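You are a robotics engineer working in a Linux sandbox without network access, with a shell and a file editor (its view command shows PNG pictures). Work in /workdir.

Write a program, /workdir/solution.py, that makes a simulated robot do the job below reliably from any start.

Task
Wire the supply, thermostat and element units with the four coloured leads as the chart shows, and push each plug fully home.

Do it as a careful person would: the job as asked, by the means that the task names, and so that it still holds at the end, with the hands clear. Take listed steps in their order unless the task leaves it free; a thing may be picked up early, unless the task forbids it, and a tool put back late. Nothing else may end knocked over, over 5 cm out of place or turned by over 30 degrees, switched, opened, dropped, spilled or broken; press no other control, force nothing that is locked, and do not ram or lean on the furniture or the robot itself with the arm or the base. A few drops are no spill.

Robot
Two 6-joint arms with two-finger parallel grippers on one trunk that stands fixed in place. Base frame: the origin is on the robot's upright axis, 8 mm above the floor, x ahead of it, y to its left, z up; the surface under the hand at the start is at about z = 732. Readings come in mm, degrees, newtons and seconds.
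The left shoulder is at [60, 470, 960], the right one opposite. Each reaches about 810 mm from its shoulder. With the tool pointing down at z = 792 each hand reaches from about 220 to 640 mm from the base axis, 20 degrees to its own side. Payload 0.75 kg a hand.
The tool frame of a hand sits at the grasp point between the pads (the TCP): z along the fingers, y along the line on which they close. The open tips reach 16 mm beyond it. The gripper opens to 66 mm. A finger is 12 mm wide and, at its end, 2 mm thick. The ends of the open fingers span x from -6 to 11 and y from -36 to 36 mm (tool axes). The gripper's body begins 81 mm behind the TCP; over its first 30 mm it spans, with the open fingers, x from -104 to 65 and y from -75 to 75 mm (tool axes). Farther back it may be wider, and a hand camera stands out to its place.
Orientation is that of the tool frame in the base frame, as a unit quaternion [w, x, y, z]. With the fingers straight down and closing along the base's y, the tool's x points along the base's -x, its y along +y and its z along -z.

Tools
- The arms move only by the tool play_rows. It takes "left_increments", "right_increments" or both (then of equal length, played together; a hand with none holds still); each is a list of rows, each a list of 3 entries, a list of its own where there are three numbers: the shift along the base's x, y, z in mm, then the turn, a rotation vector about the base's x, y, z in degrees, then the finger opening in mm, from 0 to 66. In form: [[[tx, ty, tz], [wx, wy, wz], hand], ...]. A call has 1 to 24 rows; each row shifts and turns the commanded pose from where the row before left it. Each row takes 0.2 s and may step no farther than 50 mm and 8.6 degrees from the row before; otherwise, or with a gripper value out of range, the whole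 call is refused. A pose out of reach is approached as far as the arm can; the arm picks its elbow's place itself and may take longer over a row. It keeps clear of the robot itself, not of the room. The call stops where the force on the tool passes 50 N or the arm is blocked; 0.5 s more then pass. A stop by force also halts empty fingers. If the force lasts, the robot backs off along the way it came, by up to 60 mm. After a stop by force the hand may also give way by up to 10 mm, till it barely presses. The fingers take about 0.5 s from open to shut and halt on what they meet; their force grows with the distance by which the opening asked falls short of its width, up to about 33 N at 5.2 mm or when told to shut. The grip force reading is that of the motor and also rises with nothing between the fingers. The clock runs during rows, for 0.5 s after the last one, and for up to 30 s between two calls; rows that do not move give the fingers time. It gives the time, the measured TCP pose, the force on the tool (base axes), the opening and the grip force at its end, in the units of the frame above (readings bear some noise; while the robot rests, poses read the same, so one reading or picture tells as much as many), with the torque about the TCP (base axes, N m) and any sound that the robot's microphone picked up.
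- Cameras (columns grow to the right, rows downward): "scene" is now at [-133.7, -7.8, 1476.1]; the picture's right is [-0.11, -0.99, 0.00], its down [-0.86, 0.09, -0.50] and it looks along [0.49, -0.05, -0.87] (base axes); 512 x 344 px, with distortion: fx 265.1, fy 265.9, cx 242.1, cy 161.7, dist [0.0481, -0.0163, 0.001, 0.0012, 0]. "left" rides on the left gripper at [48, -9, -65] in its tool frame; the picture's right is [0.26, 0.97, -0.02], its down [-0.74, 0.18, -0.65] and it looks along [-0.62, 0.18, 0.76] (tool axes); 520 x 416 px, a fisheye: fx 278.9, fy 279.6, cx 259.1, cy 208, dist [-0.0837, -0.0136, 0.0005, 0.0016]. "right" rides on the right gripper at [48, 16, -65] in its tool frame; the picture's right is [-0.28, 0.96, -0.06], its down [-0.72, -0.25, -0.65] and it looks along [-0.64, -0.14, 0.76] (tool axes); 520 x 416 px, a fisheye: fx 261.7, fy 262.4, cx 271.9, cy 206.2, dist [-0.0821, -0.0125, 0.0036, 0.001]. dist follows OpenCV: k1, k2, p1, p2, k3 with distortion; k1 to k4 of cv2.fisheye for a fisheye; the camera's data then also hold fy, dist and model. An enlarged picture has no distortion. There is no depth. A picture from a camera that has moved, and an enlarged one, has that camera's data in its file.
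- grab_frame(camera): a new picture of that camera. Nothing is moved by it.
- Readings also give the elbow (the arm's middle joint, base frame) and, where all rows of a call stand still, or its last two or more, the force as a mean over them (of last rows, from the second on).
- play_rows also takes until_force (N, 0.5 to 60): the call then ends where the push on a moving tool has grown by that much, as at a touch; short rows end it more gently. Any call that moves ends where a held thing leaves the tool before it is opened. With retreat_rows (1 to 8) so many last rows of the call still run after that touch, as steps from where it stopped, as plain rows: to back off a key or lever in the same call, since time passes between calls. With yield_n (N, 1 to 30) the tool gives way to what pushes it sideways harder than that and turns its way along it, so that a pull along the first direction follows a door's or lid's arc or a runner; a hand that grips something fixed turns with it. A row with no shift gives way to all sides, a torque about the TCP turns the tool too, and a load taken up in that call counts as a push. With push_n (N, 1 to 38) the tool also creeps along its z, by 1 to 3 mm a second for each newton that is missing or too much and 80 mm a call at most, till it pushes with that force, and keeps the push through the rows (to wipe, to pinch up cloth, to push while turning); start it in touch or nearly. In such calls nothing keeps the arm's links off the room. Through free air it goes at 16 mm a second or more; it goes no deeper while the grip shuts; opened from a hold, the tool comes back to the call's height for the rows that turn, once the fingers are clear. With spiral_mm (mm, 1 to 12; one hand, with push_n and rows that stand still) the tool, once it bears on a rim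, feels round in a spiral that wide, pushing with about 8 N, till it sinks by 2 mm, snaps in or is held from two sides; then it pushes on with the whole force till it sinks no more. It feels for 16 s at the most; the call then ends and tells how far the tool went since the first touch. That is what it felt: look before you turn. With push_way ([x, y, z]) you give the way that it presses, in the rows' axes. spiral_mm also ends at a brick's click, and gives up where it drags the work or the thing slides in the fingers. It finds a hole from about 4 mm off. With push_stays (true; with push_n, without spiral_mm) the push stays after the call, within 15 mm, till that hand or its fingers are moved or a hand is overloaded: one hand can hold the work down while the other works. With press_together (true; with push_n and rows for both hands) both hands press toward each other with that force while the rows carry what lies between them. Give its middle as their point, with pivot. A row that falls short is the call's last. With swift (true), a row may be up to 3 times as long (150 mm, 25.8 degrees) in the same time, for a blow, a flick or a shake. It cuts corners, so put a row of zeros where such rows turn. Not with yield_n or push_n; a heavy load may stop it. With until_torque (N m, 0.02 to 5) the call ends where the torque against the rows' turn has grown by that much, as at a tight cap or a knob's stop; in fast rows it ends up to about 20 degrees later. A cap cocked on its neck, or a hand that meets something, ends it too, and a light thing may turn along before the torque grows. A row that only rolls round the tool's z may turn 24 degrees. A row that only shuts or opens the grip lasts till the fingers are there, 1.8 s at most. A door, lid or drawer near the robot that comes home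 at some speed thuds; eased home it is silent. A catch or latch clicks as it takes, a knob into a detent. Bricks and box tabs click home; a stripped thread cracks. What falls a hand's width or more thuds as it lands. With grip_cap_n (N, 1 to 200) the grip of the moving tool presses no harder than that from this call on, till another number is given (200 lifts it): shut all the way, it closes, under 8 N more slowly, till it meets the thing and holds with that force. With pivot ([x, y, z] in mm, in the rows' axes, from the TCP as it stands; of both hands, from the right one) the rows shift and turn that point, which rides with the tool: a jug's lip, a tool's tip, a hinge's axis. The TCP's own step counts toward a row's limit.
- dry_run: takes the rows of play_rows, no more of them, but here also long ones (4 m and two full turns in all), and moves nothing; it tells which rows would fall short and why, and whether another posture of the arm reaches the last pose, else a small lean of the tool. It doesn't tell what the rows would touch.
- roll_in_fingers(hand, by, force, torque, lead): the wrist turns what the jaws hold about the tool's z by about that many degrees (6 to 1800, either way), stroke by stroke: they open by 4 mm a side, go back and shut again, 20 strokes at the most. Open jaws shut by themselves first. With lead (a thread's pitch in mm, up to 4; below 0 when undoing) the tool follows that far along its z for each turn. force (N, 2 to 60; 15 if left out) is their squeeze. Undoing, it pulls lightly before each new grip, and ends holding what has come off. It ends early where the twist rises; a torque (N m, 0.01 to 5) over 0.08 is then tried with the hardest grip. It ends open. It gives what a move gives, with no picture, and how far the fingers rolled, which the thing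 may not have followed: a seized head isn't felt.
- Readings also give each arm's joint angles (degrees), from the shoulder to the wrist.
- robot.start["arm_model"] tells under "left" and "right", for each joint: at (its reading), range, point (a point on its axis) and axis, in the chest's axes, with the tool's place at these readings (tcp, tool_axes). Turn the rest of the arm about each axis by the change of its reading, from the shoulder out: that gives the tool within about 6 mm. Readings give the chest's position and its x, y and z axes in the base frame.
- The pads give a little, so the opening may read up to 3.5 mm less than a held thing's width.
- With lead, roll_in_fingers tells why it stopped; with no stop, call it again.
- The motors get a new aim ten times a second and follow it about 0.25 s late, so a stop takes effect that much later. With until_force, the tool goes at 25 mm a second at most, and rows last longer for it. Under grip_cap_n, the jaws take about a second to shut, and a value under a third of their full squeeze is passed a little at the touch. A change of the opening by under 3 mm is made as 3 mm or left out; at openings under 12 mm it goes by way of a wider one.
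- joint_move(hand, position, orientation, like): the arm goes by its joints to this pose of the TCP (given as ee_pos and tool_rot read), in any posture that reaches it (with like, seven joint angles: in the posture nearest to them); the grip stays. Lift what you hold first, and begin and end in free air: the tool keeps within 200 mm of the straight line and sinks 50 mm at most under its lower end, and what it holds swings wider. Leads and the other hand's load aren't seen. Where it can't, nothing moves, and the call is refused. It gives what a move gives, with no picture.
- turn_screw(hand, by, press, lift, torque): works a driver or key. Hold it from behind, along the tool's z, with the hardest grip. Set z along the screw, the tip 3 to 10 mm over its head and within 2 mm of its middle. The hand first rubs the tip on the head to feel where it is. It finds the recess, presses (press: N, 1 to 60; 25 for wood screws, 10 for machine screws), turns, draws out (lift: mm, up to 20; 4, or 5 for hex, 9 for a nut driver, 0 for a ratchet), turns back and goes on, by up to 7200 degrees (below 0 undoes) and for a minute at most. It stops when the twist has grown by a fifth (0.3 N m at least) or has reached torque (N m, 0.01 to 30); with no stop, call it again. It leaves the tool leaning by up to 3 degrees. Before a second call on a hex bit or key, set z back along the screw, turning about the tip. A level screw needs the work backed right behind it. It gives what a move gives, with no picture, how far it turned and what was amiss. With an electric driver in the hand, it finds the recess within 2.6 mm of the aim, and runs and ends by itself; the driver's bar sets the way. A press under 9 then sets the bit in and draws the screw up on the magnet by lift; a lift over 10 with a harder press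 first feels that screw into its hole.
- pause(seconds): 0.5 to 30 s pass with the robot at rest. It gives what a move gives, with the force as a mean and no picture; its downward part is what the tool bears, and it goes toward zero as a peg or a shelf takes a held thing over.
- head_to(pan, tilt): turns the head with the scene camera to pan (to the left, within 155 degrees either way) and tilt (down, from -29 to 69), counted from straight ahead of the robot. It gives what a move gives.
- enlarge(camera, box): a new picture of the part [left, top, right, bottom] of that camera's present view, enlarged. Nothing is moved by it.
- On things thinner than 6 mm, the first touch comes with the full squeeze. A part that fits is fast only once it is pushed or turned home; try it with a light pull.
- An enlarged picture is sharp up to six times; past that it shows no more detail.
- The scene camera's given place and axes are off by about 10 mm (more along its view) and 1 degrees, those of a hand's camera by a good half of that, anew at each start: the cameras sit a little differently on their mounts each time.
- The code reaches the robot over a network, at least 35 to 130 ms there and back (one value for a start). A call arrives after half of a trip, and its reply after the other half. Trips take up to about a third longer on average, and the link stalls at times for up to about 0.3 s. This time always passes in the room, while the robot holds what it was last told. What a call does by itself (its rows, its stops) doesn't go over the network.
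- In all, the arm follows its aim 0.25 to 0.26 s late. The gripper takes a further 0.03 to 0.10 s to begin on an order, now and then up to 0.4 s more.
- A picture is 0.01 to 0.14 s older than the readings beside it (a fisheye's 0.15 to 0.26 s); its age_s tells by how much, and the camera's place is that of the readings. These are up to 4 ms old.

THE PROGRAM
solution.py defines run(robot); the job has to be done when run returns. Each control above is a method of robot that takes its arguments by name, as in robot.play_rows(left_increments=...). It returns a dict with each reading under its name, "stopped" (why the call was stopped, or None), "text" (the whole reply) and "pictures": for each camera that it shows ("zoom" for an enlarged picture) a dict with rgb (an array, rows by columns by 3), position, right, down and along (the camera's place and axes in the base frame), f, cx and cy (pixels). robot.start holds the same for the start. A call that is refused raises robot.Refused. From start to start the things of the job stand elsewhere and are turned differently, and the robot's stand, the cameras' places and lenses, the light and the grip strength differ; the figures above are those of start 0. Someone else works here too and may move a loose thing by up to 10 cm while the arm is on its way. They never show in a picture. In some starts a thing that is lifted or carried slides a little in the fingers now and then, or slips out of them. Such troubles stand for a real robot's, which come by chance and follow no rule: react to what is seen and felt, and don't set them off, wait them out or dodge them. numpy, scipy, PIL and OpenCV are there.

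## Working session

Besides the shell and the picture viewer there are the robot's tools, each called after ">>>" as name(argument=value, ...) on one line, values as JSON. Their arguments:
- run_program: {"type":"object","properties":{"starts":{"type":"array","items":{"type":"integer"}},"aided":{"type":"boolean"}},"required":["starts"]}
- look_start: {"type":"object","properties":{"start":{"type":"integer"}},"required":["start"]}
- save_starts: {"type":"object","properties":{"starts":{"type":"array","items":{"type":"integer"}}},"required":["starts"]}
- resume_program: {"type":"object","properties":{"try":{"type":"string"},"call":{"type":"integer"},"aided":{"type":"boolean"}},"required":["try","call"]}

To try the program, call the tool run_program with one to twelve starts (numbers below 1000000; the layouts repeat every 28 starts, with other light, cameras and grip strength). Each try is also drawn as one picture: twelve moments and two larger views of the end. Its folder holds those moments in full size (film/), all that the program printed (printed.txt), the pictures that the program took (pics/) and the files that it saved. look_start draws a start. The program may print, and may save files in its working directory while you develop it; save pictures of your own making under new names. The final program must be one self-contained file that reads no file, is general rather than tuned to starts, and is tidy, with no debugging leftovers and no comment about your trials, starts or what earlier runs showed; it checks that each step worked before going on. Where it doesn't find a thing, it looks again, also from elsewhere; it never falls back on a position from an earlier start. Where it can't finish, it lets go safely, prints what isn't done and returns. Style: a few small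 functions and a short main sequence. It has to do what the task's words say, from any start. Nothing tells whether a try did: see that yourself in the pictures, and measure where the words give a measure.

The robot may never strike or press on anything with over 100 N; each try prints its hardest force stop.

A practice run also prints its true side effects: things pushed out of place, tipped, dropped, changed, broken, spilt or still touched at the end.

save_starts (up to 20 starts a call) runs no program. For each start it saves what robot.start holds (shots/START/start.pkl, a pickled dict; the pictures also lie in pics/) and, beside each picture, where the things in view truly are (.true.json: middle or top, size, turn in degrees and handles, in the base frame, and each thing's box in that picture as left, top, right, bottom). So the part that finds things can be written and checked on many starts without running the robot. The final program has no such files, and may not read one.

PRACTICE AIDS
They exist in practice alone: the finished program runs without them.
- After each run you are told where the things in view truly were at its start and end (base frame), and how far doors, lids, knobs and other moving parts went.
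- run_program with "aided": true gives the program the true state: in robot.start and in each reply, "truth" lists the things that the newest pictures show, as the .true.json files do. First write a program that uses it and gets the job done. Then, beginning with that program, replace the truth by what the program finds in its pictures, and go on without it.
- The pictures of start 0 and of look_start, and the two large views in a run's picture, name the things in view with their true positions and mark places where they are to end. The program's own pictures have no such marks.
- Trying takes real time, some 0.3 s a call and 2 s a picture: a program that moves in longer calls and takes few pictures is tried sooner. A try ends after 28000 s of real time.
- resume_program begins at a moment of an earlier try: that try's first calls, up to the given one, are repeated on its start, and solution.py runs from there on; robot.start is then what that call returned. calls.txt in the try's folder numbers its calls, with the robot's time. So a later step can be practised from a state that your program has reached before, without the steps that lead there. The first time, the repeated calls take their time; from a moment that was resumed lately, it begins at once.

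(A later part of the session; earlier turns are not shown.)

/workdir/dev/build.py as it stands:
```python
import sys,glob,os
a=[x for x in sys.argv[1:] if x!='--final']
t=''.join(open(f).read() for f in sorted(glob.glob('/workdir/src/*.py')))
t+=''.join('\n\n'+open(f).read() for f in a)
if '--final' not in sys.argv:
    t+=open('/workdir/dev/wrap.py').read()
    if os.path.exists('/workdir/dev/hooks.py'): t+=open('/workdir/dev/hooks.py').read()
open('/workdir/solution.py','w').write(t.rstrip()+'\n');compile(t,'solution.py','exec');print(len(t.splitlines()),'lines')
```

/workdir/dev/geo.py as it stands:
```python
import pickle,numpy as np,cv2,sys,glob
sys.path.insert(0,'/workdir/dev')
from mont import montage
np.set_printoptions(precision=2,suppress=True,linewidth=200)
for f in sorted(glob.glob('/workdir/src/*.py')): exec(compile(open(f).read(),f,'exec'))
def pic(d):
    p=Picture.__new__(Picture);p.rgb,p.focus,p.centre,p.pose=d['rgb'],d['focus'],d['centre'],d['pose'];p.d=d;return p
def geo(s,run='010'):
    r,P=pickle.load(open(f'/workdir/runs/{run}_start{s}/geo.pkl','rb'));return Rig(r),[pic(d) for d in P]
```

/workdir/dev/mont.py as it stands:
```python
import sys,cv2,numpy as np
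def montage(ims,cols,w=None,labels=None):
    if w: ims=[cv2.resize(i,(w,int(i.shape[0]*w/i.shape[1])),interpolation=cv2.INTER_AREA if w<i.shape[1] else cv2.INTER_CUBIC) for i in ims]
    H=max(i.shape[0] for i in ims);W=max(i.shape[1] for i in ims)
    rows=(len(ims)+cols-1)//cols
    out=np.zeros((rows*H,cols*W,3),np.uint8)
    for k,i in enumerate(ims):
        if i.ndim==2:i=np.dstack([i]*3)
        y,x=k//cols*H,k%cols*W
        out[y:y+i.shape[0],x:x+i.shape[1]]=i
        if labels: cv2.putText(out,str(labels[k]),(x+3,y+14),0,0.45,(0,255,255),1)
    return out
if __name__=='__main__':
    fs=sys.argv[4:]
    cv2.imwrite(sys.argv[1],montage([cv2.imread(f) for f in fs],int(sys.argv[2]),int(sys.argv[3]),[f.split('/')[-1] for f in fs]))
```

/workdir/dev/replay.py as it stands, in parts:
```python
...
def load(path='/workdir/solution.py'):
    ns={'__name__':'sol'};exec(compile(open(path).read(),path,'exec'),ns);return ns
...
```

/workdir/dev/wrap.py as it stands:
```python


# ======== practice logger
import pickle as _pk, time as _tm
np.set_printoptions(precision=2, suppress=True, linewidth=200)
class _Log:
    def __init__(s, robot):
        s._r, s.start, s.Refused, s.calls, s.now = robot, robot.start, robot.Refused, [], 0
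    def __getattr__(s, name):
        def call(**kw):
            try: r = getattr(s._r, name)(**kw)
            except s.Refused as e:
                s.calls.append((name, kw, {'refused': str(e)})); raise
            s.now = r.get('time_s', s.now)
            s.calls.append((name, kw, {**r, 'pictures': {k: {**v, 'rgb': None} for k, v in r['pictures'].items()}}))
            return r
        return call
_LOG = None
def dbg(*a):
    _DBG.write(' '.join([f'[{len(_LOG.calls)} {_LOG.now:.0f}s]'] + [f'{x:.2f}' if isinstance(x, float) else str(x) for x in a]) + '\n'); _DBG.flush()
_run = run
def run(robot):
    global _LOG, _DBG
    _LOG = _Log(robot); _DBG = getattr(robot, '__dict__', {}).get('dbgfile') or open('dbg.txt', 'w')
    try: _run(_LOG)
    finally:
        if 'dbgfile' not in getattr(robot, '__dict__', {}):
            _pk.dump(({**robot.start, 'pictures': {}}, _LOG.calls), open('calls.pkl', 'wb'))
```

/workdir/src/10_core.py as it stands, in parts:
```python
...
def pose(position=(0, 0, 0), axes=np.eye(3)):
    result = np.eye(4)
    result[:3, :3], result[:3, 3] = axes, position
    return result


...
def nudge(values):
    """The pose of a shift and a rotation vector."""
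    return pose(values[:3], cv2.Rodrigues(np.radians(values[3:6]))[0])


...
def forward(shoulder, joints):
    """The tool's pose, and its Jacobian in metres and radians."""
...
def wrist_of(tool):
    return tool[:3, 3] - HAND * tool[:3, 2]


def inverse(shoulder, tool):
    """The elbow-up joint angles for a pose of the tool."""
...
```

```bash
cd /workdir && python3 dev/build.py dev/e6.py
```

```text
592 lines
```

>>> run_program(starts=[0,12], aided=true)

```text
start 0: the program ran to its end; ended at 288 s after 254 calls; force stops 0; side effects: none; picture: runs/011_start0/film.png
truly, at the start (base frame, mm): blue lead middle [295.0, 122.0, 735.0]; blue plug middle [251.0, 347.0, 739.0], turned -70.0 degrees; blue plug middle [244.0, -112.0, 739.0], turned -121.0 degrees; red lead middle [440.0, 188.0, 736.0]; red plug middle [435.0, 353.0, 739.0], turned -48.0 degrees; red plug middle [477.0, 29.0, 739.0], turned -163.0 degrees; green lead middle [357.0, 37.0, 735.0]; green plug middle [358.0, 275.0, 739.0], turned -10.0 degrees; green plug middle [290.0, -189.0, 739.0], turned -75.0 degrees; brown lead middle [415.0, -71.0, 737.0]; brown plug middle [395.0, 98.0, 739.0], turned -81.0 degrees; brown plug middle [537.0, -220.0, 739.0], turned -103.0 degrees; wiring chart middle [731.0, 56.0, 866.0], turned -85.0 degrees
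truly, at the end (base frame, mm): blue lead middle [295.0, 122.0, 735.0]; blue plug middle [251.0, 347.0, 739.0], turned -70.0 degrees; blue plug middle [244.0, -112.0, 739.0], turned -121.0 degrees; red lead middle [440.0, 188.0, 736.0]; red plug middle [435.0, 353.0, 739.0], turned -48.0 degrees; red plug middle [477.0, 29.0, 739.0], turned -163.0 degrees; green lead middle [365.0, 32.0, 744.0]; green plug middle [496.0, 183.0, 777.0], turned 162.0 degrees; green plug middle [291.0, -190.0, 739.0], turned -105.0 degrees; brown lead middle [417.0, -68.0, 737.0]; brown plug middle [387.0, 108.0, 739.0], turned -120.0 degrees; brown plug middle [537.0, -220.0, 739.0], turned -159.0 degrees; wiring chart middle [731.0, 56.0, 866.0], turned -85.0 degrees

start 12: the program crashed; ended at 275 s after 255 calls; force stops 0; side effects: rig green lead a is still touched; picture: runs/011_start12/film.png
truly, at the start (base frame, mm): blue lead middle [313.0, -99.0, 750.0]; blue plug middle [286.0, 138.0, 754.0], turned -38.0 degrees; blue plug middle [306.0, -330.0, 754.0], turned -40.0 degrees; red lead middle [314.0, -65.0, 752.0]; red plug middle [336.0, 100.0, 754.0], turned 67.0 degrees; red plug middle [277.0, -226.0, 754.0], turned -134.0 degrees; green lead middle [356.0, -54.0, 750.0]; green plug middle [384.0, 187.0, 754.0], turned -6.0 degrees; green plug middle [351.0, -298.0, 754.0], turned -85.0 degrees; brown lead middle [390.0, -23.0, 750.0]; brown plug middle [408.0, 170.0, 754.0], turned -13.0 degrees; brown plug middle [432.0, -210.0, 754.0], turned -129.0 degrees; wiring chart middle [747.0, -60.0, 889.0], turned -94.0 degrees
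truly, at the end (base frame, mm): blue lead middle [310.0, -101.0, 750.0]; blue plug middle [285.0, 140.0, 754.0], turned -36.0 degrees; blue plug middle [310.0, -339.0, 754.0], turned -38.0 degrees; red lead middle [314.0, -65.0, 752.0]; red plug middle [336.0, 99.0, 754.0], turned 46.0 degrees; red plug middle [277.0, -226.0, 754.0], turned -132.0 degrees; green lead middle [370.0, -74.0, 759.0]; green plug middle [518.0, 41.0, 791.0], turned -101.0 degrees; green plug middle [358.0, -301.0, 754.0], turned -166.0 degrees; brown lead middle [390.0, -23.0, 750.0]; brown plug middle [408.0, 170.0, 754.0], turned -13.0 degrees; brown plug middle [432.0, -210.0, 754.0], turned -129.0 degrees; wiring chart middle [747.0, -60.0, 889.0], turned -94.0 degrees
Traceback (most recent call last):
  File "solution.py", line 589, in run
    try: _run(_LOG)
         ~~~~^^^^^^
  File "solution.py", line 558, in run
    L.move(goal(16),push=S[:3,0]*f);rep(f'f{f}');see(R,L.tool()@H,(3,.3,2,1,3,1),'side')
    ~~~~~~^^^^^^^^^^^^^^^^^^^^^^^^^
  File "solution.py", line 221, in move
    self.play(self.path(forward(self.shoulder, wanted + BIAS + lead + give)[0], step))
    ~~~~~~~~~^^^^^^^^^^^^^^^^^^^^^^^^^^^^^^^^^^^^^^^^^^^^^^^^^^^^^^^^^^^^^^^^^^^^^^^^^
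  File "solution.py", line 258, in play
    raise Setback(f"the {self.name} arm was stopped: {self.reply['stopped']}")
<run_path>.Setback: the left arm was stopped: stopped in row 3 (left hand): the arm was blocked; the commanded pose is now the measured one
```

```bash
cd /workdir; sed 's/  */ /g' runs/011_start0/dbg.txt | cut -c1-150
```

```text
[71 76s] scene [ 1. 2.05 -11.52 -0.52 -0.08 -0.21]
[71 76s] left [-0.07 0.22 -0.22 0.09 -0.12 0.62 -0.58 4.43 2. -0.5 0.03 0.02]
[71 76s] right [ 0.85 0.38 -0.26 -2.35 -0.61 3.17 3.72 5.21 -8.12 -0.08 -0.1 0.01]
[71 76s] scale 0.9921 [ 46.87 -8.85 -66.91]
[73 79s] hover [ 0.84 -0.78 -0.83 0.04 0.58 0.88] 204
[75 81s] hover [ 0.06 -0.08 -0.32 0.13 0.06 0.02] 204
[81 89s] w 12.70 [-6.45 -2.23 14.51] [-3.04 2.39 -0.7 ]
[81 89s] H [ 6.42 2.29 -14.51 0.31 0.16 -0.16]
[82 89s] held [-0.04 -2.37 0.41 -0.38 -0.37 -0.42] 157
[86 97s] held [-0.37 -0.28 0.21 -0.2 -0.63 0.35] 155
[91 106s] pre tip [-3.42 -0.77 0.35] rot [-0.26 0.28 -0.11] F [ 1.53 -1.42 -7.24] w 12.7 []
[92 106s] side [-2.26 0.12 1.08 -0.5 1.09 0.27] 145
[97 112s] --- 0 5 tip [-3.07 0.17 3.56] rot [0.04 0.28 0.18] F [ 7.11 -7.37 -5.73] w 12.7 []
[98 114s] d1 tip [0.6 0.54 5.13] rot [-0.06 0.16 0.05] F [-6.56 5.9 2. ] w 12.7 []
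[99 115s] d4 tip [ 1.79 -0.89 3.96] rot [ 0.11 0.27 -0.27] F [-10.79 9.06 2.69] w 12.7 []
[100 116s] d7 tip [ 1.71 -2.51 2.73] rot [ 0.26 0.61 -0.36] F [-13.65 10.23 3.18] w 12.7 []
[101 116s] side [-1.92 0.14 1.49 -0.44 1.13 0.47] 142
[102 118s] back tip [-4.92 0.61 2.43] rot [0.05 0.16 0.06] F [10.26 -9.68 -6.09] w 12.7 []
[107 124s] --- 0 3 tip [-2.05 -0.13 2.43] rot [ 0.07 0.16 -0.05] F [ 7.33 -6.96 -4.84] w 12.7 []
[108 125s] d1 tip [1.74 0.06 4.09] rot [-0.25 -0.07 -0.22] F [-6.34 5.96 1.75] w 12.7 []
[109 126s] d4 tip [ 1.53 -1.02 2.1 ] rot [-0.01 0.05 -0.29] F [-10.85 9.02 3.12] w 12.7 []
[110 128s] d7 tip [ 1.65 -2.44 1.18] rot [ 0.32 0.38 -0.12] F [-13.71 10.43 2.82] w 12.7 []
[111 128s] side [-1.91 0.12 1.52 -0.47 1.27 0.54] 142
[112 129s] back tip [-5.25 0.14 1.73] rot [ 0.3 0.16 -0.01] F [ 9.86 -9.99 -6.29] w 12.7 []
[117 136s] --- 0 -3 tip [-1.98 0.97 -3.81] rot [0.16 0.05 0.08] F [ 0.14 0.1 -4.99] w 12.7 []
[118 137s] d1 tip [ 0.14 0.64 -2.13] rot [-0.09 -0.08 0.16] F [-7.14 6.66 1.29] w 12.7 []
[119 138s] d4 tip [ 1.98 -0.03 -2.23] rot [-0.02 0.39 0.52] F [-13. 10.94 6.23] w 12.7 []
[120 139s] d7 tip [ 2.21 -0.6 -5.71] rot [0.25 0.5 0.33] F [-16.2 11.63 10.07] w 12.7 []
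[121 139s] side [-2.17 0.11 2.4 -0.36 -4.04 0.64] 137
[122 141s] back tip [-2.45 -0.2 -3.38] rot [-0.36 -0.29 -0.35] F [10.08 -9.53 -6.42] w 12.7 []
[126 146s] --- 3 0 tip [-1.75 3.23 0.23] rot [0.05 0.16 0.06] F [-0.39 0.66 3.02] w 12.7 []
[127 147s] d1 tip [1.5 1.72 0.5 ] rot [-0.14 0.05 -0.2 ] F [-6.98 6.53 3.04] w 12.7 []
[128 148s] d4 tip [ 1.94 0.73 -0.01] rot [-0.02 0.05 -0.18] F [-10.58 9.28 3.22] w 12.7 []
[129 150s] d7 tip [ 2.2 -0.58 -1.66] rot [ 0.13 0.27 -0.39] F [-12.73 9.35 3.76] w 12.7 []
[130 150s] side [-2.32 0.13 2.18 -0.47 -4.31 0.39] 139
[131 151s] back tip [-3.18 3.37 -2.32] rot [-0.01 -0.08 -0.29] F [10.25 -9.24 -6.5 ] w 12.7 []
[136 157s] --- -3 0 tip [-1.32 -3.01 0.29] rot [0.05 0.05 0.06] F [-1.97 2.57 -4.5 ] w 12.7 []
[137 158s] d1 tip [ 1.28 -2.04 1.78] rot [-0.09 -0.08 0.16] F [-6.69 5.72 2.57] w 12.7 []
[138 160s] d4 tip [ 1.81 -4.09 -1.51] rot [0.06 0.5 0.07] F [-9.88 8.58 3.42] w 12.7 []
[139 161s] d7 tip [ 1.97 -4.74 -1.91] rot [ 0.1 0.5 -0.16] F [-9.78 5.58 3.91] w 12.7 []
[140 161s] side [-2.22 0.15 2.36 -0.43 -4.2 0.46] 138
[141 163s] back tip [-4.05 -3.56 -1.41] rot [ 0.01 0.05 -0.41] F [ 9.96 -9.21 -6.15] w 12.7 []
[145 168s] --- 0 2 tip [-2.33 -0.15 1.9 ] rot [-0.04 0.05 -0.07] F [ 1.37 -1.93 3.82] w 12.7 []
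[146 169s] d1 tip [ 0.11 -0.57 2.06] rot [-0.03 -0.19 -0.18] F [-8.19 7.73 2.8 ] w 12.7 []
[147 170s] d4 tip [ 2.03 -1.51 1.68] rot [ 0.1 -0.08 -0.27] F [-10.11 8.42 2.54] w 12.7 []
[148 171s] d7 tip [ 2.12 -3.01 0.67] rot [ 0.12 0.39 -0.27] F [-13.85 10.23 3.19] w 12.7 []
[149 171s] side [-2.34 0.12 2.2 -0.42 -4.26 0.32] 133
[150 173s] back tip [-3.68 0.74 0.6 ] rot [ 0.2 0.05 -0.14] F [10.1 -9.76 -5.87] w 12.7 []
[155 179s] --- 0 -2 tip [-1.71 0.28 -2.31] rot [-0.06 0.05 0.04] F [-2.07 2.58 -1.16] w 12.7 []
[156 180s] d1 tip [ 0.49 -0.19 -0.93] rot [-0.09 -0.08 0.16] F [-7.85 7.6 2.42] w 12.7 []
[157 182s] d4 tip [ 3.51 0.07 -3.03] rot [-0.07 -0.08 0.05] F [-8.8 7.99 3.09] w 12.7 []
[158 183s] d7 tip [ 5.03 -0.3 -3.79] rot [0.28 0.16 0.1 ] F [-10.31 8.91 1.37] w 12.7 []
[159 183s] side [-2.24 0.13 2.26 -0.38 -3.88 0.47] 138
[160 184s] back tip [-5.26 0.17 -3.98] rot [0.16 0.16 0.08] F [ 9.92 -9.83 -6.65] w 12.7 []
[165 191s] --- 2 0 tip [-2.29 2.12 -0.9 ] rot [ 0.09 0.05 -0.16] F [ 7.72 -7.63 -5.14] w 12.7 []
[166 192s] d1 tip [0.5 4.2 0.46] rot [0.06 0.28 0.06] F [-5.66 5.23 -0.03] w 12.7 []
[167 193s] d4 tip [2.09 0.94 0.65] rot [0.17 0.27 0.08] F [-10.51 8.66 2.88] w 12.7 []
[168 195s] d7 tip [ 2.05 -1.86 -1.28] rot [-0.1 0.17 -0.43] F [-9.84 5.8 5.03] w 12.7 []
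[169 195s] side [-2.3 0.12 2.41 -0.43 -4.01 0.34] 135
[170 196s] back tip [-5.06 2.28 -1.82] rot [ 0.08 -0.08 -0.16] F [10.23 -9.54 -6.22] w 12.7 []
[173 200s] --- -2 0 tip [-1.91 -2.51 0.02] rot [ 0.09 0.16 -0.16] F [ 5.78 -5.23 -3.53] w 12.7 []
[174 201s] d1 tip [ 1.79 -2.38 1.55] rot [-0.18 -0.19 0.03] F [-7.56 7.53 2.19] w 12.7 []
[175 202s] d4 tip [ 2.05 -3.94 -1.43] rot [ 0.1 0.39 -0.16] F [-9.74 8.1 3.04] w 12.7 []
[176 204s] d7 tip [ 2.03 -5.5 -2.51] rot [ 0.27 0.5 -0.48] F [-11.47 7.69 2.93] w 12.7 []
[177 204s] side [-2.41 0.1 2.41 -0.41 -4.08 0.45] 131
[178 206s] back tip [-3.84 -1.66 -2.11] rot [ 0.2 0.05 -0.14] F [ 9.78 -9.45 -6.81] w 12.7 []
[183 212s] --- 0 1 tip [ 0.28 -0.98 3.06] rot [-0.18 -0.19 0.03] F [-5.05 5.93 -0.64] w 12.7 []
[184 213s] d1 tip [ 1.56 -0.82 2.38] rot [-0.07 -0.08 0.05] F [-7.62 7.42 2.61] w 12.7 []
[185 214s] d4 tip [ 2.18 -1.32 0.82] rot [-0.04 0.16 -0.07] F [-10.09 8.43 2.77] w 12.7 []
[186 215s] d7 tip [ 1.92 -2.5 -0.8 ] rot [ 0.12 0.5 -0.27] F [-13.09 9.21 3.92] w 12.7 []
[187 215s] side [-2.2 0.12 2.26 -0.41 -4.22 0.27] 135
[188 217s] back tip [-4.81 0.4 -1.1 ] rot [0.05 0.05 0.06] F [10.12 -9.84 -6.52] w 12.7 []
[191 221s] --- 0 -1 tip [-1.72 -0.18 -1.12] rot [ 0.14 -0.08 0.2 ] F [-7.79 7.61 2.99] w 12.7 []
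[192 222s] d1 tip [ 1.95 0.64 -0.82] rot [ 0.16 -0.08 0.09] F [-8.64 8.5 2.53] w 12.7 []
[193 223s] d4 tip [ 1.99 -0.93 -1.78] rot [ 0.18 0.16 -0.03] F [-8.41 6.63 2.84] w 12.7 []
[194 224s] d7 tip [ 5.17 -0.45 -3.74] rot [0.17 0.39 0.09] F [-9.6 8.12 1.25] w 12.7 []
[195 224s] side [-2.24 0.12 2.33 -0.38 -3.95 0.49] 137
[196 226s] back tip [-4.42 0.07 -3.11] rot [ 0.01 0.05 -0.41] F [10.26 -9.8 -6.33] w 12.7 []
[201 232s] --- 1 0 tip [-2.73 3.18 -1.12] rot [0.47 0.38 0.37] F [-7.67 8.41 2.77] w 12.7 []
[202 234s] d1 tip [ 0.36 1.27 -0.81] rot [ 0.18 0.05 -0.03] F [-7.61 6.53 3.72] w 12.7 []
[203 235s] d4 tip [ 2.02 0.97 -1.08] rot [ 0.18 0.16 -0.03] F [-9.39 8.13 3.39] w 12.7 []
[204 236s] d7 tip [ 2.72 -0.83 -2.6 ] rot [ 0.31 0.5 -0.01] F [-11.96 9.68 2.24] w 12.7 []
[205 236s] side [-2.3 0.14 2.29 -0.43 -4.02 0.53] 139
[206 238s] back tip [-4.79 1.24 -1.98] rot [0.16 0.16 0.08] F [10.23 -9.73 -6.31] w 12.7 []
[211 244s] --- -1 0 tip [-2.69 0.49 -1.72] rot [0.15 0.39 0.2 ] F [-5.96 6.45 2.52] w 12.7 []
[212 245s] d1 tip [ 1.99 -1.25 0.42] rot [-0.17 -0.3 -0.09] F [-5.43 4.78 2.61] w 12.7 []
[213 246s] d4 tip [ 2.1 -2.55 -0.99] rot [ 0.09 0.16 -0.16] F [-10.38 8.55 3.09] w 12.7 []
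[214 248s] d7 tip [ 1.85 -3.66 -1.9 ] rot [ 0.14 0.5 -0.38] F [-13.26 9.5 3.54] w 12.7 []
[215 248s] side [-2.15 0.14 2.34 -0.42 -3.93 0.37] 138
[216 249s] back tip [-4.48 -1.62 -0.75] rot [ 0.11 0.28 -0.27] F [ 9.98 -9.77 -6.51] w 12.7 []
[218 250s] held [-0.52 0.2 0.07 -0.16 -0.78 0.26] 135
[221 255s] final tip [-2.29 0.05 0.33] rot [ 0.18 -0.17 0.03] F [-6.48 5.92 3.87] w 12.7 []
[222 256s] d1 tip [ 1.29 -0.03 -0.76] rot [ 0.21 -0.04 -0.09] F [-8.32 7.92 2.67] w 12.7 []
[223 257s] d4 tip [ 1.31 -0.36 -1.1 ] rot [ 0.34 0.18 -0.18] F [-9.81 8.77 2.55] w 12.7 []
[224 258s] d7 tip [ 4.38 0.06 -3.25] rot [0.2 0.41 0.03] F [-8.62 7.3 1.25] w 12.7 []
[225 260s] d10 tip [ 5.63 -0. -3.31] rot [ 0.36 0.65 -0.18] F [-12.66 10.24 -1.21] w 12.7 []
[226 261s] d13 tip [ 8.8 0.11 -3.18] rot [0.31 0.77 0.16] F [-15.21 11.54 0.9 ] w 12.7 []
[227 262s] d16 tip [10.43 0.1 -3.2 ] rot [0.15 0.64 0.37] F [-13.43 9.03 4.41] w 12.7 []
[228 264s] f2 tip [10.53 0.03 -3.2 ] rot [0.17 0.64 0.26] F [-14.09 8.3 4.6 ] w 12.7 []
[229 264s] side [-1.5 0.12 1.9 -0.44 -3. 0.6 ] 134
[230 265s] f5 tip [10.53 0.03 -3.2 ] rot [0.17 0.64 0.26] F [-15.84 8.09 -0.6 ] w 12.7 []
[231 265s] side [-1.45 0.13 1.9 -0.4 -3.03 0.55] 137
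[232 267s] f8 tip [12.41 -0.29 -2.39] rot [0.07 0.3 0.12] F [-18.08 9.49 -3.52] w 12.7 []
[233 267s] side [-1.86 0.11 2.08 -0.32 -1.62 0.33] 139
[234 269s] f11 tip [12.79 -0.3 -2.36] rot [ 0.22 0.41 -0.08] F [-18.22 6.93 -6.83] w 12.7 []
[235 269s] side [-1.89 0.12 2.16 -0.36 -1.53 0.23] 137
[236 270s] f14 tip [16.08 -0.32 -0.95] rot [-0.13 0.08 -0.14] F [-19.42 6.84 -8.03] w 12.7 []
[237 270s] side [-1.41 0.02 1.88 -0.1 0.17 -0.13] 113
[238 272s] f17 tip [16.31 -0.38 -0.78] rot [-0.24 -0.03 -0.16] F [-23.81 8.69 -9.61] w 12.7 []
[239 272s] side [-1.64 0.01 1.9 -0.15 0.5 -0.12] 118
[240 274s] f20 tip [16.78 0. -0.43] rot [-0.15 -0.28 -0.03] F [-24.73 6.99 -10.42] w 12.7 ['snap']
[241 274s] side [-0.63 -0.02 1.76 -0.12 1.47 -0.22] 100
[242 276s] f23 tip [17.6 -0.19 -0.06] rot [-0.27 -0.39 -0.05] F [-26.77 6.59 -12.44] w 12.7 []
[243 276s] side [-0.93 -0.01 1.57 -0.1 1.82 -0.32] 103
[244 278s] f26 tip [17.89 -0.14 -0.13] rot [-0.23 -0.27 -0.27] F [-33.14 10.46 -13.15] w 12.7 []
[245 278s] side [-1.05 -0.01 1.58 -0.03 1.73 -0.32] 108
[246 279s] f29 tip [19.64 -0.32 0.51] rot [-0.46 -0.49 -0.31] F [-38.24 11.48 -10.38] w 12.7 []
[247 279s] side [-2.63 -0.01 0.98 -0.04 1.8 -0.28] 117
[247 279s] time_s: 279.3
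left_ee_pos: [487.0, 182.6, 791.1]
left_tool_rot: [0.163, -0.034, 0.986, 0.004]
left_ft_force: [-39.2, 9.3, -11.4]
left_mean force: [-38.87, 9.11, -10.38]
left_moment: [0.27, 0.53, 0.13]
left_width: 12.7
left_gripper_force: 33.1
left_joint angles: [38.8, 37.0, 0.0, 90.7, -19.7, 39.9, 56.5]
left_elbow: [238.0, 327.1, 1164.0]
right_ee_pos: [469.4, 6.6, 888.4]
right_tool_rot: [0.33, -0.577, 0.694, 0.278]
right_ft_force: [-10.0, -7.5, 2.2]
right_mean force: [-9.56, -7.46, 2.33]
right_moment: [-0.05, -0.22, -0.13]
right_width: 66.0
right_gripper_force: 0.1
right_joint angles: [40.3, 39.2, 0.0, 78.8, 61.2, 34.4, -83.5]
right_elbow: [239.8, -317.8, 1155.1]
left joints allow a turn about the tool's z of: [230.0, -120.0]
chest position: [-0.5, 0.1, 959.9]
chest axes: [[1.0, 0.0, 0.0004], [0.0, 1.0, -0.0001], [-0.0004, 0.0001, 1.0]]
head pan, tilt: [-0.1, 50.0]
[248 281s] relax tip [19.42 -0.2 0.74] rot [-0.21 -0.39 -0.38] F [-11.75 7.02 0.28] w 12.7 []
[249 281s] held [-2.21 -0.29 0.37 0.55 -2.58 -0.77] 124
[252 285s] in [ 0.85 -0.02 -0.51 0.2 0.39 -0.12] 197
[253 285s] in [ 0.62 0.33 0.83 -2.85 0.92 -0.48] 151
```

```bash
cd /workdir && sed 's/  */ /g' runs/011_start12/dbg.txt | cut -c1-150 | grep -v -e ' d1 ' -e ' d4 ' -e back -e '---'
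```

```text
[75 75s] scene [ 1.55 0.65 -17.44 -0.05 -0.32 0.72]
[75 75s] left [-0.12 -0.14 0.07 0.23 -0.23 3.44 1.34 2. -9.18 -0.38 0.05 0.19]
[75 75s] right [-0.71 0.24 -0.42 1.56 0.82 1.98 1.2 1.79 3.31 -0.21 -0.19 -0.05]
[75 75s] scale 0.9676 [ 45.17 -13.9 -65.11]
[77 78s] hover [ 1.54 -0.07 -0.58 0.62 0.79 1.76] 204
[79 80s] hover [ 0.42 0.03 -0.29 0.25 0.17 -0.05] 171
[85 88s] w 12.30 [-4.57 -0.92 12.88] [ 6.04 -7.19 -0.53]
[85 88s] H [ 4.57 1. -12.87 0.3 -0.03 0.17]
[86 88s] held [ 0.31 0.16 0.19 0.1 -0.1 0.33] 169
[90 94s] held [-0.37 -0.15 -0.05 0.07 -0.25 0.08] 163
[95 103s] pre tip [-4.89 -0.73 -2.57] rot [-0.12 0.69 -0.14] F [ 9.53 -9.46 -6.79] w 12.3 []
[96 103s] side [-0.7 0.13 0.62 -0.4 0.97 0.15] 129
[104 113s] d7 tip [ 0.99 -5.53 3.02] rot [-0.21 0.57 -0.26] F [-19.01 17.25 2.28] w 12.3 []
[105 113s] side [-0.51 0.12 0.81 -0.46 0.79 0.23] 129
[114 124s] d7 tip [ 1.11 -5.12 1.27] rot [-0.14 0.33 -0.6 ] F [-18.09 16.6 2.45] w 12.3 []
[115 124s] side [-0.65 0.12 0.67 -0.43 0.82 0.11] 127
[124 135s] d7 tip [ 1.97 -0.6 -2.2 ] rot [0.29 0.61 0.87] F [-24.88 22.43 10.65] w 12.3 []
[125 135s] side [-0.79 0.12 0.62 -0.4 -0.49 0.49] 126
[134 146s] d7 tip [ 3.65 0.9 -1.27] rot [ 0.06 0.23 -0.33] F [-16.3 15.46 1.15] w 12.3 []
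[135 146s] side [-0.7 0.11 0.9 -0.41 -0.74 0.18] 124
[144 158s] d7 tip [ 1.27 -6.52 -1.61] rot [ 0.14 0.48 -0.2 ] F [-18.62 17.51 1.68] w 12.3 []
[145 158s] side [-0.81 0.11 0.65 -0.35 -0.72 0.19] 123
[154 169s] d7 tip [ 1.2 -3.64 -0.99] rot [ 0.26 0.59 -0.3 ] F [-18.51 16.7 2.65] w 12.3 []
[155 169s] side [-0.66 0.12 0.96 -0.39 -0.64 0.25] 125
[164 180s] d7 tip [ 1.15 -4.13 -4.51] rot [ 0.04 0.47 -0.34] F [-17.79 16.18 2.38] w 12.3 []
[165 180s] side [-0.71 0.11 0.94 -0.37 -0.56 0.29] 121
[174 191s] d7 tip [ 1.13 -2.12 -0.79] rot [ 0.22 0.6 -0.07] F [-18.99 17.34 2.62] w 12.3 []
[175 191s] side [-0.65 0.11 0.82 -0.34 -0.54 0.16] 123
[184 202s] d7 tip [ 1.21 -5.39 -3.6 ] rot [ 0.15 0.46 -0.32] F [-17.26 16.41 1.82] w 12.3 []
[185 202s] side [-0.79 0.12 0.83 -0.39 -0.53 0.23] 122
[194 213s] d7 tip [ 1.16 -4.92 -1.78] rot [ 0.04 0.58 -0.34] F [-18.17 16.3 2.7 ] w 12.3 []
[195 213s] side [-0.72 0.11 0.68 -0.4 -0.5 0.16] 124
[204 224s] d7 tip [ 1.28 -3.22 -2.88] rot [ 0.04 0.58 -0.34] F [-17.94 16.69 2.68] w 12.3 []
[205 224s] side [-0.86 0.12 0.76 -0.36 -0.59 0.26] 122
[214 235s] d7 tip [ 1.24 -4.02 -0.7 ] rot [-0.14 0.44 -0.6 ] F [-16.87 14.87 2.87] w 12.3 []
[215 235s] side [-0.81 0.11 0.8 -0.39 -0.59 0.41] 123
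[222 244s] d7 tip [ 1.29 -4.52 -1.74] rot [ 0.14 0.34 -0.2 ] F [-18.66 16.89 2. ] w 12.3 []
[223 244s] side [-0.73 0.12 0.66 -0.37 -0.62 0.17] 124
[226 247s] held [ 0.17 -0.06 0.25 -0.14 -1. 0.28] 159
[230 252s] final tip [-2.09 0. -1.04] rot [-0.12 -0.08 -0.06] F [ 17.16 -17.78 -5.58] w 12.3 []
[233 256s] d7 tip [ 5.68 1.46 -1.11] rot [0.03 0.4 0.31] F [-17.15 16.31 4.53] w 12.3 []
[234 257s] d10 tip [ 8.21 1.49 -1.04] rot [0.13 0.29 0.45] F [-19.9 19.36 4.3 ] w 12.3 []
[235 258s] d13 tip [10.43 1.4 -1.14] rot [0.23 0.3 0.58] F [-22.28 20.59 6.27] w 12.3 []
[236 260s] d16 tip [11.67 1.26 -1.15] rot [0.25 0.64 1.05] F [-23.32 20.64 7.82] w 12.3 []
[237 261s] f2 tip [12.18 1.18 -1.14] rot [0.16 0.64 0.92] F [-21.52 17.69 4.25] w 12.3 []
[238 261s] side [-0.82 0.13 0.63 -0.25 0.22 0.36] 129
[239 262s] f5 tip [12.77 1.34 -1.04] rot [0.03 0.63 1.02] F [-20.66 14.33 1.78] w 12.3 []
[240 262s] side [-0.73 0.12 0.51 -0.19 0.18 0.41] 128
[241 264s] f8 tip [13.98 1.11 -0.94] rot [-0.01 0.62 0.55] F [-30.93 22.77 0.54] w 12.3 []
[242 264s] side [-0.77 0.12 0.56 -0.28 0.02 0.27] 131
[243 266s] f11 tip [16.96 1.15 -0.92] rot [-0.24 0.27 0.63] F [-34.79 25.16 -2.38] w 12.3 ['snap']
[244 266s] side [ 0.16 -0.03 0.73 -0.06 -0.44 -0.14] 93
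[245 267s] f14 tip [17.17 0.95 -1.12] rot [-0.39 0.27 0.83] F [-3.34 -9.43 -2.59] w 12.3 []
[246 267s] side [ 0.2 -0.01 0.62 -0.1 -0.46 -0.04] 94
[247 269s] f17 tip [17.3 0.92 -1.04] rot [-0.49 0.13 0.82] F [-7.49 -8.92 -3.36] w 12.3 []
[248 269s] side [ 0.12 -0.02 0.68 -0.11 -0.39 -0.15] 95
[249 270s] f20 tip [17.2 0.85 -0.94] rot [-0.48 0.13 0.7 ] F [-29.86 11.58 -6.46] w 12.3 []
[250 270s] side [ 0.18 -0.03 0.68 -0.07 -0.48 -0.28] 102
[251 272s] f23 tip [17.2 0.82 -0.94] rot [-0.34 0.14 0.61] F [-37.73 17.15 -7.87] w 12.3 []
[252 272s] side [ 0.19 -0.03 0.69 -0.07 -0.44 -0.28] 100
[253 274s] f26 tip [17.31 0.69 -0.84] rot [-0.46 0.13 0.59] F [-30.58 6.65 -8.8 ] w 12.3 []
[254 274s] side [ 0.1 -0.03 0.56 -0.11 -0.37 -0.2 ] 101
```

```bash
cd /workdir
cat > dev/t12.py <<'E'
from geo import *
import matplotlib
E
python3 -c "import matplotlib; print(matplotlib.__version__)"; cat > dev/t12.py <<'E'
from geo import *
def series(d,name='left'):
    st,C=pickle.load(open(d+'/calls.pkl','rb'))
    sh=np.add(st['arm_model'][name]['point'][1],st['chest position'])
    rd=lambda r:pose(r[name+'_ee_pos'],Rotation.from_quat(np.roll(r[name+'_tool_rot'],-1)).as_matrix())
    aim=rd(st);out=[]
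    for i,(n,k,r) in enumerate(C):
        if n=='play_rows' and name+'_increments' in k:
            for t,w,_ in k[name+'_increments']:
                aim=pose(aim[:3,3]+t,(nudge(np.r_[0,0,0,w])@aim)[:3,:3])
            q=inverse(sh,rd(r));T,J=forward(sh,q);F=np.array(r.get(name+'_mean force',r[name+'_ft_force']))
            tau=-J.T@np.r_[F,np.cross((wrist_of(T)-T[:3,3])/1000,F)+r[name+'_moment']]
            out.append((i,inverse(sh,aim),q,tau,np.delete(r[name+'_joint angles'],2),r))
    return out
if __name__=='__main__':
    S=series('runs/011_start0');print([k for k in S[-8][5]])
    for (i,a,q,tau,jr,r),(_,a0,q0,*_) in zip(S[1:],S):
        if 76<i<150: print(i,'da',(a-a0)[:5],'dq',(q-q0)[:5],'lead',(a-q)[:5],'tau',tau[:5])
E
python3 dev/t12.py | sed 's/  */ /g'
```

```text
['stopped', 'text', 'time_s', 'left_ee_pos', 'left_tool_rot', 'left_ft_force', 'left_mean force', 'left_moment', 'left_width', 'left_gripper_force', 'left_joint angles', 'left_elbow', 'right_ee_pos', 'right_tool_rot', 'right_ft_force', 'right_mean force', 'right_moment', 'right_width', 'right_gripper_force', 'right_joint angles', 'right_elbow', "left joints allow a turn about the tool's z of", 'chest position', 'chest axes', 'head pan, tilt', 'heard', 'truth', 'pictures']
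77 da [ 0.04 0.03 -0.01 -0.07 -0.1 ] dq [-0. 0. -0.04 -0.01 0.03] lead [ 0.68 0.74 -0.53 -0.81 -1.55] tau [ 0.19 1.52 -1.29 -0.05 -0.25]
78 da [ 0.02 0.03 0.44 -0.06 -0.11] dq [-0.02 0.08 0.09 -0. -0.06] lead [ 0.72 0.68 -0.19 -0.87 -1.6 ] tau [ 0.03 1.86 -0.51 0.01 -0.31]
79 da [ 0.04 -1.17 -0.27 -0.09 -0.11] dq [ 0.01 0.07 -0.52 -0.13 -0.04] lead [ 0.75 -0.56 0.07 -0.83 -1.67] tau [ 0.11 -0.76 -1.1 -0.08 -0. ]
80 da [0. 0. 0. 0. 0.] dq [-0.01 -0.01 -0.34 -0.07 0.24] lead [ 0.75 -0.55 0.41 -0.76 -1.91] tau [ 0.19 -0.28 -0.94 -0.11 0.08]
82 da [-0.08 -9.6 -1.35 -1.36 10.56] dq [ 0. -8.91 -1.33 -1.48 10.11] lead [ 0.67 -1.24 0.38 -0.63 -1.46] tau [-0.22 -3.26 -1.27 0.13 -0.31]
83 da [ -2.3 2.92 -5.08 6.71 -22.96] dq [ -1.91 1.2 -4. 6.73 -23.96] lead [ 0.28 0.48 -0.7 -0.65 -0.46] tau [ 0.09 1.58 -1.45 -0.07 -0.35]
84 da [ 1.07 5.62 -0.46 2.13 -4.94] dq [ 1.15 5.63 -0.48 1.81 -5.17] lead [ 0.19 0.47 -0.68 -0.34 -0.22] tau [-0.17 1.5 -1.27 0.09 -0.32]
87 da [ 1.67 1.72 -3.88 -2.05 2.04] dq [ 1.87 1.8 -4.03 -2.4 1.72] lead [-0.02 0.39 -0.53 0.02 0.1 ] tau [-0.04 1.62 -1.31 -0.1 0.33]
88 da [-0.3 -1.31 0.9 0.36 -0.65] dq [-0.29 -0.04 0.2 0.39 -0.25] lead [-0.03 -0.88 0.18 -0.02 -0.31] tau [-0.2 -2.02 1. 0.09 0.02]
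89 da [-0.04 -0.46 0.33 0.18 -0.14] dq [-0.12 -0.24 0.78 0.65 -0.55] lead [ 0.06 -1.1 -0.28 -0.49 0.1 ] tau [-0.28 -3.47 1.02 0.09 -0.34]
90 da [-0.01 -0.22 -0.91 0.07 -0.01] dq [ 0.07 -0.2 -0.35 -0.27 0.05] lead [-0.03 -1.12 -0.84 -0.15 0.04] tau [-0.08 -3.33 -1.3 0.05 -0.05]
92 da [-0.13 -0.73 0.8 -0.09 1. ] dq [-0.1 -0.62 0. 0.11 0.77] lead [-0.05 -1.22 -0.05 -0.35 0.27] tau [-0.02 -3.4 0.82 -0.03 0.36]
93 da [ 0.46 1.98 -1.19 -0.12 -0.15] dq [ 0.24 -0.04 0.07 0.04 -0.25] lead [ 0.16 0.8 -1.31 -0.51 0.37] tau [ 0.18 1.01 -1.3 -0.03 -0.35]
94 da [-0.19 0.25 -0.28 0.05 0.35] dq [ 0.04 0.35 -0.6 -0.23 0.34] lead [-0.06 0.69 -1. -0.23 0.38] tau [-0.36 1.35 -1.15 0.12 0.07]
95 da [-0.08 -1.41 0.91 0.06 -0.36] dq [-0.25 0.04 0.21 0.22 0.1 ] lead [ 0.1 -0.76 -0.3 -0.39 -0.08] tau [-0.31 -2.45 0.91 0.13 -0.19]
96 da [ 0.24 -0.15 0.1 0.03 -0.22] dq [ 0.04 -0.02 0.08 -0.06 -0.15] lead [ 0.3 -0.89 -0.28 -0.3 -0.15] tau [ 0.17 -2.86 0.59 -0.08 -0.04]
97 da [ 0.3 1.61 -1.32 -0.13 0.61] dq [ 0.38 0.08 -0.5 -0.23 0.11] lead [ 0.22 0.64 -1.1 -0.2 0.35] tau [ 0.17 1.39 -0.93 0.07 0.28]
98 da [ 0.23 0.42 -0.71 -0.15 0.24] dq [ 0. 0.43 -0.6 -0.17 0.26] lead [ 0.45 0.63 -1.21 -0.18 0.33] tau [ 0.59 1.86 -1.72 -0.08 0.32]
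99 da [ 0.32 0.31 -0.73 -0.14 0.19] dq [-0.08 0.39 -0.61 -0.44 0.49] lead [ 0.85 0.54 -1.34 0.12 0.03] tau [ 1.05 2.16 -2.12 -0.01 0.32]
101 da [-1.29 -2.63 3.29 0.89 -1.23] dq [-0.45 -1.04 2.29 1.22 -1.31] lead [ 0. -1.05 -0.34 -0.22 0.12] tau [-0.29 -3.35 1.01 0.09 -0.33]
102 da [-0.08 -0.07 0.07 0.14 -0.22] dq [-0.05 0.03 -0.06 0.08 0.12] lead [-0.02 -1.15 -0.21 -0.15 -0.23] tau [-0.16 -3.43 0.56 0.09 -0.18]
103 da [ 0.49 1.79 -1.25 -0.33 -0.01] dq [ 0.19 0.02 -0.31 0.01 -0.49] lead [ 0.27 0.62 -1.15 -0.49 0.26] tau [ 0.14 1.44 -0.81 -0.08 0.34]
104 da [ 0.04 0.19 -0.17 -0.06 0.5 ] dq [ 0.07 -0.03 0.03 -0.02 -0.02] lead [ 0.24 0.83 -1.34 -0.54 0.78] tau [ 0.11 1.51 -0.92 -0.04 0.01]
105 da [-0.14 0.21 -0.19 -0.02 0.27] dq [ 0.03 0.39 -0.39 -0.17 0.73] lead [ 0.07 0.66 -1.15 -0.39 0.31] tau [-0.09 1.67 -1.36 0.04 0.35]
106 da [-0.06 -1.55 0.9 0.13 -0.54] dq [-0.04 -0.06 0.03 -0.12 -0.1 ] lead [ 0.05 -0.84 -0.28 -0.14 -0.13] tau [-0.1 -2.73 0.49 -0.1 -0.36]
107 da [ 0.42 1.5 -1.21 -0.1 0.43] dq [ 0.41 -0.01 -0.29 -0.21 -0.27] lead [ 0.07 0.67 -1.2 -0.03 0.57] tau [ 0.1 1.29 -0.95 0.11 0.33]
108 da [ 0.24 0.52 -0.78 -0.16 0.5 ] dq [-0.14 0.42 -0.38 0.05 0.25] lead [ 0.45 0.77 -1.59 -0.25 0.82] tau [ 0.54 2. -1.67 0. 0.29]
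109 da [ 0.33 0.42 -0.87 -0.34 0.27] dq [-0.15 0.47 -0.84 -0.28 0.87] lead [ 0.93 0.72 -1.63 -0.31 0.23] tau [ 1.11 1.9 -2.32 -0.09 0.28]
111 da [-1.28 -2.76 3.42 0.92 -1.37] dq [-0.46 -1.07 2.05 0.87 -0.88] lead [ 0.11 -0.97 -0.27 -0.26 -0.26] tau [-0.07 -3.43 0.95 0.08 -0.33]
112 da [ 0.12 1.91 0.32 0.38 -0.95] dq [ 0.01 0.06 0.92 0.24 -1.64] lead [ 0.23 0.88 -0.88 -0.12 0.43] tau [ 0.19 1.39 0.77 -0.11 0.26]
113 da [ 0.31 0.74 -1.51 -0.26 0.78] dq [ 0.21 0.78 -1.07 -0.07 0.82] lead [ 0.33 0.85 -1.32 -0.32 0.39] tau [ 0.11 1.6 -1.26 0.02 0.36]
114 da [ 0.08 -1.21 -0.18 -0.02 -0.31] dq [ 0.1 -0.01 -0.26 0.14 -0.17] lead [ 0.32 -0.35 -1.24 -0.48 0.25] tau [-0.03 -1.14 -1.41 0.09 -0.03]
115 da [ 0.01 -0.05 0.8 -0.08 0.26] dq [ 0.02 0.04 0.18 -0.03 0.14] lead [ 0.31 -0.44 -0.62 -0.54 0.36] tau [ 0.09 -2.49 0.77 -0.05 0.04]
116 da [-0.14 -0.14 -0.59 -0.04 -0.18] dq [ 0.03 0.01 -0.06 -0.02 0.06] lead [ 0.14 -0.59 -1.15 -0.55 0.13] tau [-0.2 -2.33 -1.22 0.14 -0.1 ]
117 da [ 0.36 1.36 -0.66 -0.25 0.4 ] dq [ 0.18 -0.05 -0.27 -0.19 0. ] lead [ 0.32 0.82 -1.53 -0.62 0.53] tau [ 0.16 0.81 -1.53 -0.11 0.06]
118 da [ 0.3 0.59 -0.98 -0.23 0.34] dq [ 0.17 0.43 -1.03 -0.83 0.9 ] lead [ 0.45 0.98 -1.48 -0.02 -0.03] tau [ 0.52 3.49 -1.45 -0.1 0.3 ]
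119 da [ 0.29 0.47 -0.57 0.04 -0.35] dq [-0.05 0.58 -0.33 0.14 -0. ] lead [ 0.79 0.87 -1.72 -0.11 -0.38] tau [ 0.95 4.61 -1.74 0.2 -0.36]
121 da [-1.29 -3.01 3.3 0.87 -0.99] dq [-0.32 -1.26 2.25 1.05 -1.91] lead [-0.18 -0.88 -0.67 -0.29 0.54] tau [-0.23 -3.33 1.03 0.09 -0.25]
122 da [ 0.16 -0.76 0.54 -0.26 0.77] dq [ 0.04 -0.96 0.8 -0.09 0.14] lead [-0.06 -0.69 -0.93 -0.46 1.17] tau [-0.03 -3.43 0.95 0.12 0.24]
123 da [ 0.47 1.68 -1.29 -0.29 0.34] dq [ 0.27 0.33 -1.19 -0.55 1.09] lead [ 0.15 0.66 -1.04 -0.2 0.42] tau [ 0.03 1.4 -1.4 -0.07 0.36]
124 da [-0.12 0.16 0.71 0.22 -0.54] dq [-0.04 0.09 0.23 0.29 -0.38] lead [ 0.08 0.72 -0.55 -0.27 0.26] tau [-0.04 1.99 1.29 0.08 0.31]
125 da [-0.01 0.07 0.08 -0.11 0.3 ] dq [ 0.06 0.11 -0.11 -0.31 0.38] lead [ 0.01 0.69 -0.36 -0.07 0.19] tau [-0.05 1.44 0.62 -0.03 0.08]
126 da [ 0.38 0.3 -1.3 -0.06 -0.11] dq [ 0.22 0.32 -0.66 -0.27 -0.04] lead [ 0.17 0.66 -1.01 0.14 0.12] tau [ 0.02 1.4 -1.3 -0.07 -0.19]
127 da [ 0.27 0.27 -0.58 -0.14 0.49] dq [-0.09 0.25 -0.36 0.07 0.23] lead [ 0.53 0.69 -1.23 -0.06 0.38] tau [ 0.38 2.03 -1.65 -0.02 0.32]
128 da [ 0.36 0.34 -0.65 -0.33 0.2 ] dq [-0.04 0.41 -0.5 -0.27 0.27] lead [ 0.93 0.61 -1.38 -0.13 0.31] tau [ 1.06 2.29 -1.83 -0.06 0.31]
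130 da [-1.27 -2.69 3.15 0.96 -1.19] dq [-0.19 -0.96 2.2 1.05 -1.37] lead [-0.14 -1.12 -0.43 -0.23 0.49] tau [-0.39 -3.45 0.92 0.12 -0.33]
131 da [-0.63 1.79 -1.82 -0.25 1.14] dq [-0.85 0.08 -1.19 0.17 1.36] lead [ 0.08 0.59 -1.05 -0.65 0.27] tau [ 0.02 1.27 -1.3 -0.08 0.33]
132 da [ 0.49 0.47 -0.58 -0.32 -0.08] dq [ 0.12 0.49 -0.68 -0.21 0.05] lead [ 0.45 0.57 -0.95 -0.76 0.15] tau [ 0.05 1.52 -1.47 -0.09 0.3 ]
133 da [ 0.12 -0.89 0.68 -0.07 -0.13] dq [ 0.22 0.04 0.22 0.02 -0.13] lead [ 0.35 -0.36 -0.48 -0.84 0.15] tau [ 0.11 -1.54 0.87 -0.1 -0.32]
134 da [ 0.01 -0.22 -0.42 -0.07 0.24] dq [ 0.06 -0.04 0.1 -0.25 -0.13] lead [ 0.31 -0.54 -1. -0.66 0.52] tau [ 0.14 -2.16 -0.61 -0.09 -0.2 ]
135 da [-0.19 -0.02 -0.24 -0.03 0.18] dq [ 0.01 0.05 -0.36 -0.29 0.4 ] lead [ 0.11 -0.61 -0.88 -0.4 0.3 ] tau [-0.03 -1.66 -1.34 -0.1 0.34]
136 da [ 0.37 1.29 -0.56 -0.14 -0.08] dq [ 0.31 -0.06 -0.2 -0.09 0. ] lead [ 0.18 0.73 -1.24 -0.46 0.21] tau [ 0.25 1.12 -1.31 -0.09 -0.25]
137 da [ 0.23 0.61 -0.8 -0.21 0.43] dq [ 0.01 0.79 -0.99 -0.8 0.57] lead [ 0.4 0.56 -1.05 0.13 0.08] tau [ 0.46 2.07 -1.42 -0.06 0.28]
138 da [ 0.33 0.15 -0.45 0.03 -0.19] dq [-0.02 0.1 -0.11 -0.02 -0.03] lead [ 0.75 0.6 -1.4 0.18 -0.09] tau [ 1.2 1.64 -1.5 -0.07 -0.39]
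140 da [-1.32 -2.58 3.08 0.9 -0.97] dq [-0.5 -0.95 1.94 1.06 -1.15] lead [-0.07 -1.03 -0.26 0.02 0.08] tau [-0.32 -3.31 0.92 0.06 -0.3 ]
141 da [ 0.43 -0.81 0.76 -0.02 0.37] dq [ 0.12 -0.6 0.28 0.03 0.49] lead [ 0.24 -1.23 0.21 -0.03 -0.04] tau [ 0.15 -3.43 1.08 0.08 0.33]
142 da [ 0.3 1.74 -1.32 -0.34 -0.2 ] dq [ 0.31 -0.01 -0.23 0.04 -0.33] lead [ 0.23 0.52 -0.88 -0.41 0.08] tau [ 0.2 1.35 -0.87 -0.06 0.18]
143 da [-0.12 0.1 0.64 -0.07 0.33] dq [-0.01 0.1 -0.02 -0.22 0.31] lead [ 0.12 0.52 -0.22 -0.25 0.1 ] tau [ 0.02 1.68 0.42 -0.1 0.31]
144 da [-0. 0.01 0.12 0.12 -0.38] dq [-0. -0.02 0.17 -0.06 -0.25] lead [ 0.12 0.55 -0.27 -0.07 -0.02] tau [ 0.13 1.35 1.01 -0.08 -0.35]
145 da [ 0.34 0.35 -1.34 -0.25 0.56] dq [ 0.12 0.22 -0.37 0.23 -0.04] lead [ 0.34 0.67 -1.25 -0.55 0.58] tau [ 0.12 1.8 -1.21 0.06 0.31]
146 da [ 0.36 0.44 -0.92 -0.32 0.42] dq [ 0.09 0.39 -0.72 -0.25 0.42] lead [ 0.61 0.72 -1.45 -0.62 0.58] tau [ 0.6 1.75 -1.58 -0.1 0.33]
147 da [ 0.27 0.36 -0.73 -0.25 0.24] dq [ 0.01 0.36 -0.67 -0.77 0.53] lead [ 0.87 0.72 -1.52 -0.1 0.29] tau [ 1.16 2.09 -2.2 -0.06 0.29]
149 da [-1.29 -2.76 3.41 1.05 -1.35] dq [-0.33 -0.98 2.08 1.14 -1. ] lead [-0.1 -1.07 -0.18 -0.19 -0.06] tau [-0.2 -3.22 1.07 0.07 -0.33]Traceback (most recent call last):
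  File "<string>", line 1, in <module>
    import matplotlib; print(matplotlib.__version__)
    ^^^^^^^^^^^^^^^^^
ModuleNotFoundError: No module named 'matplotlib'
```

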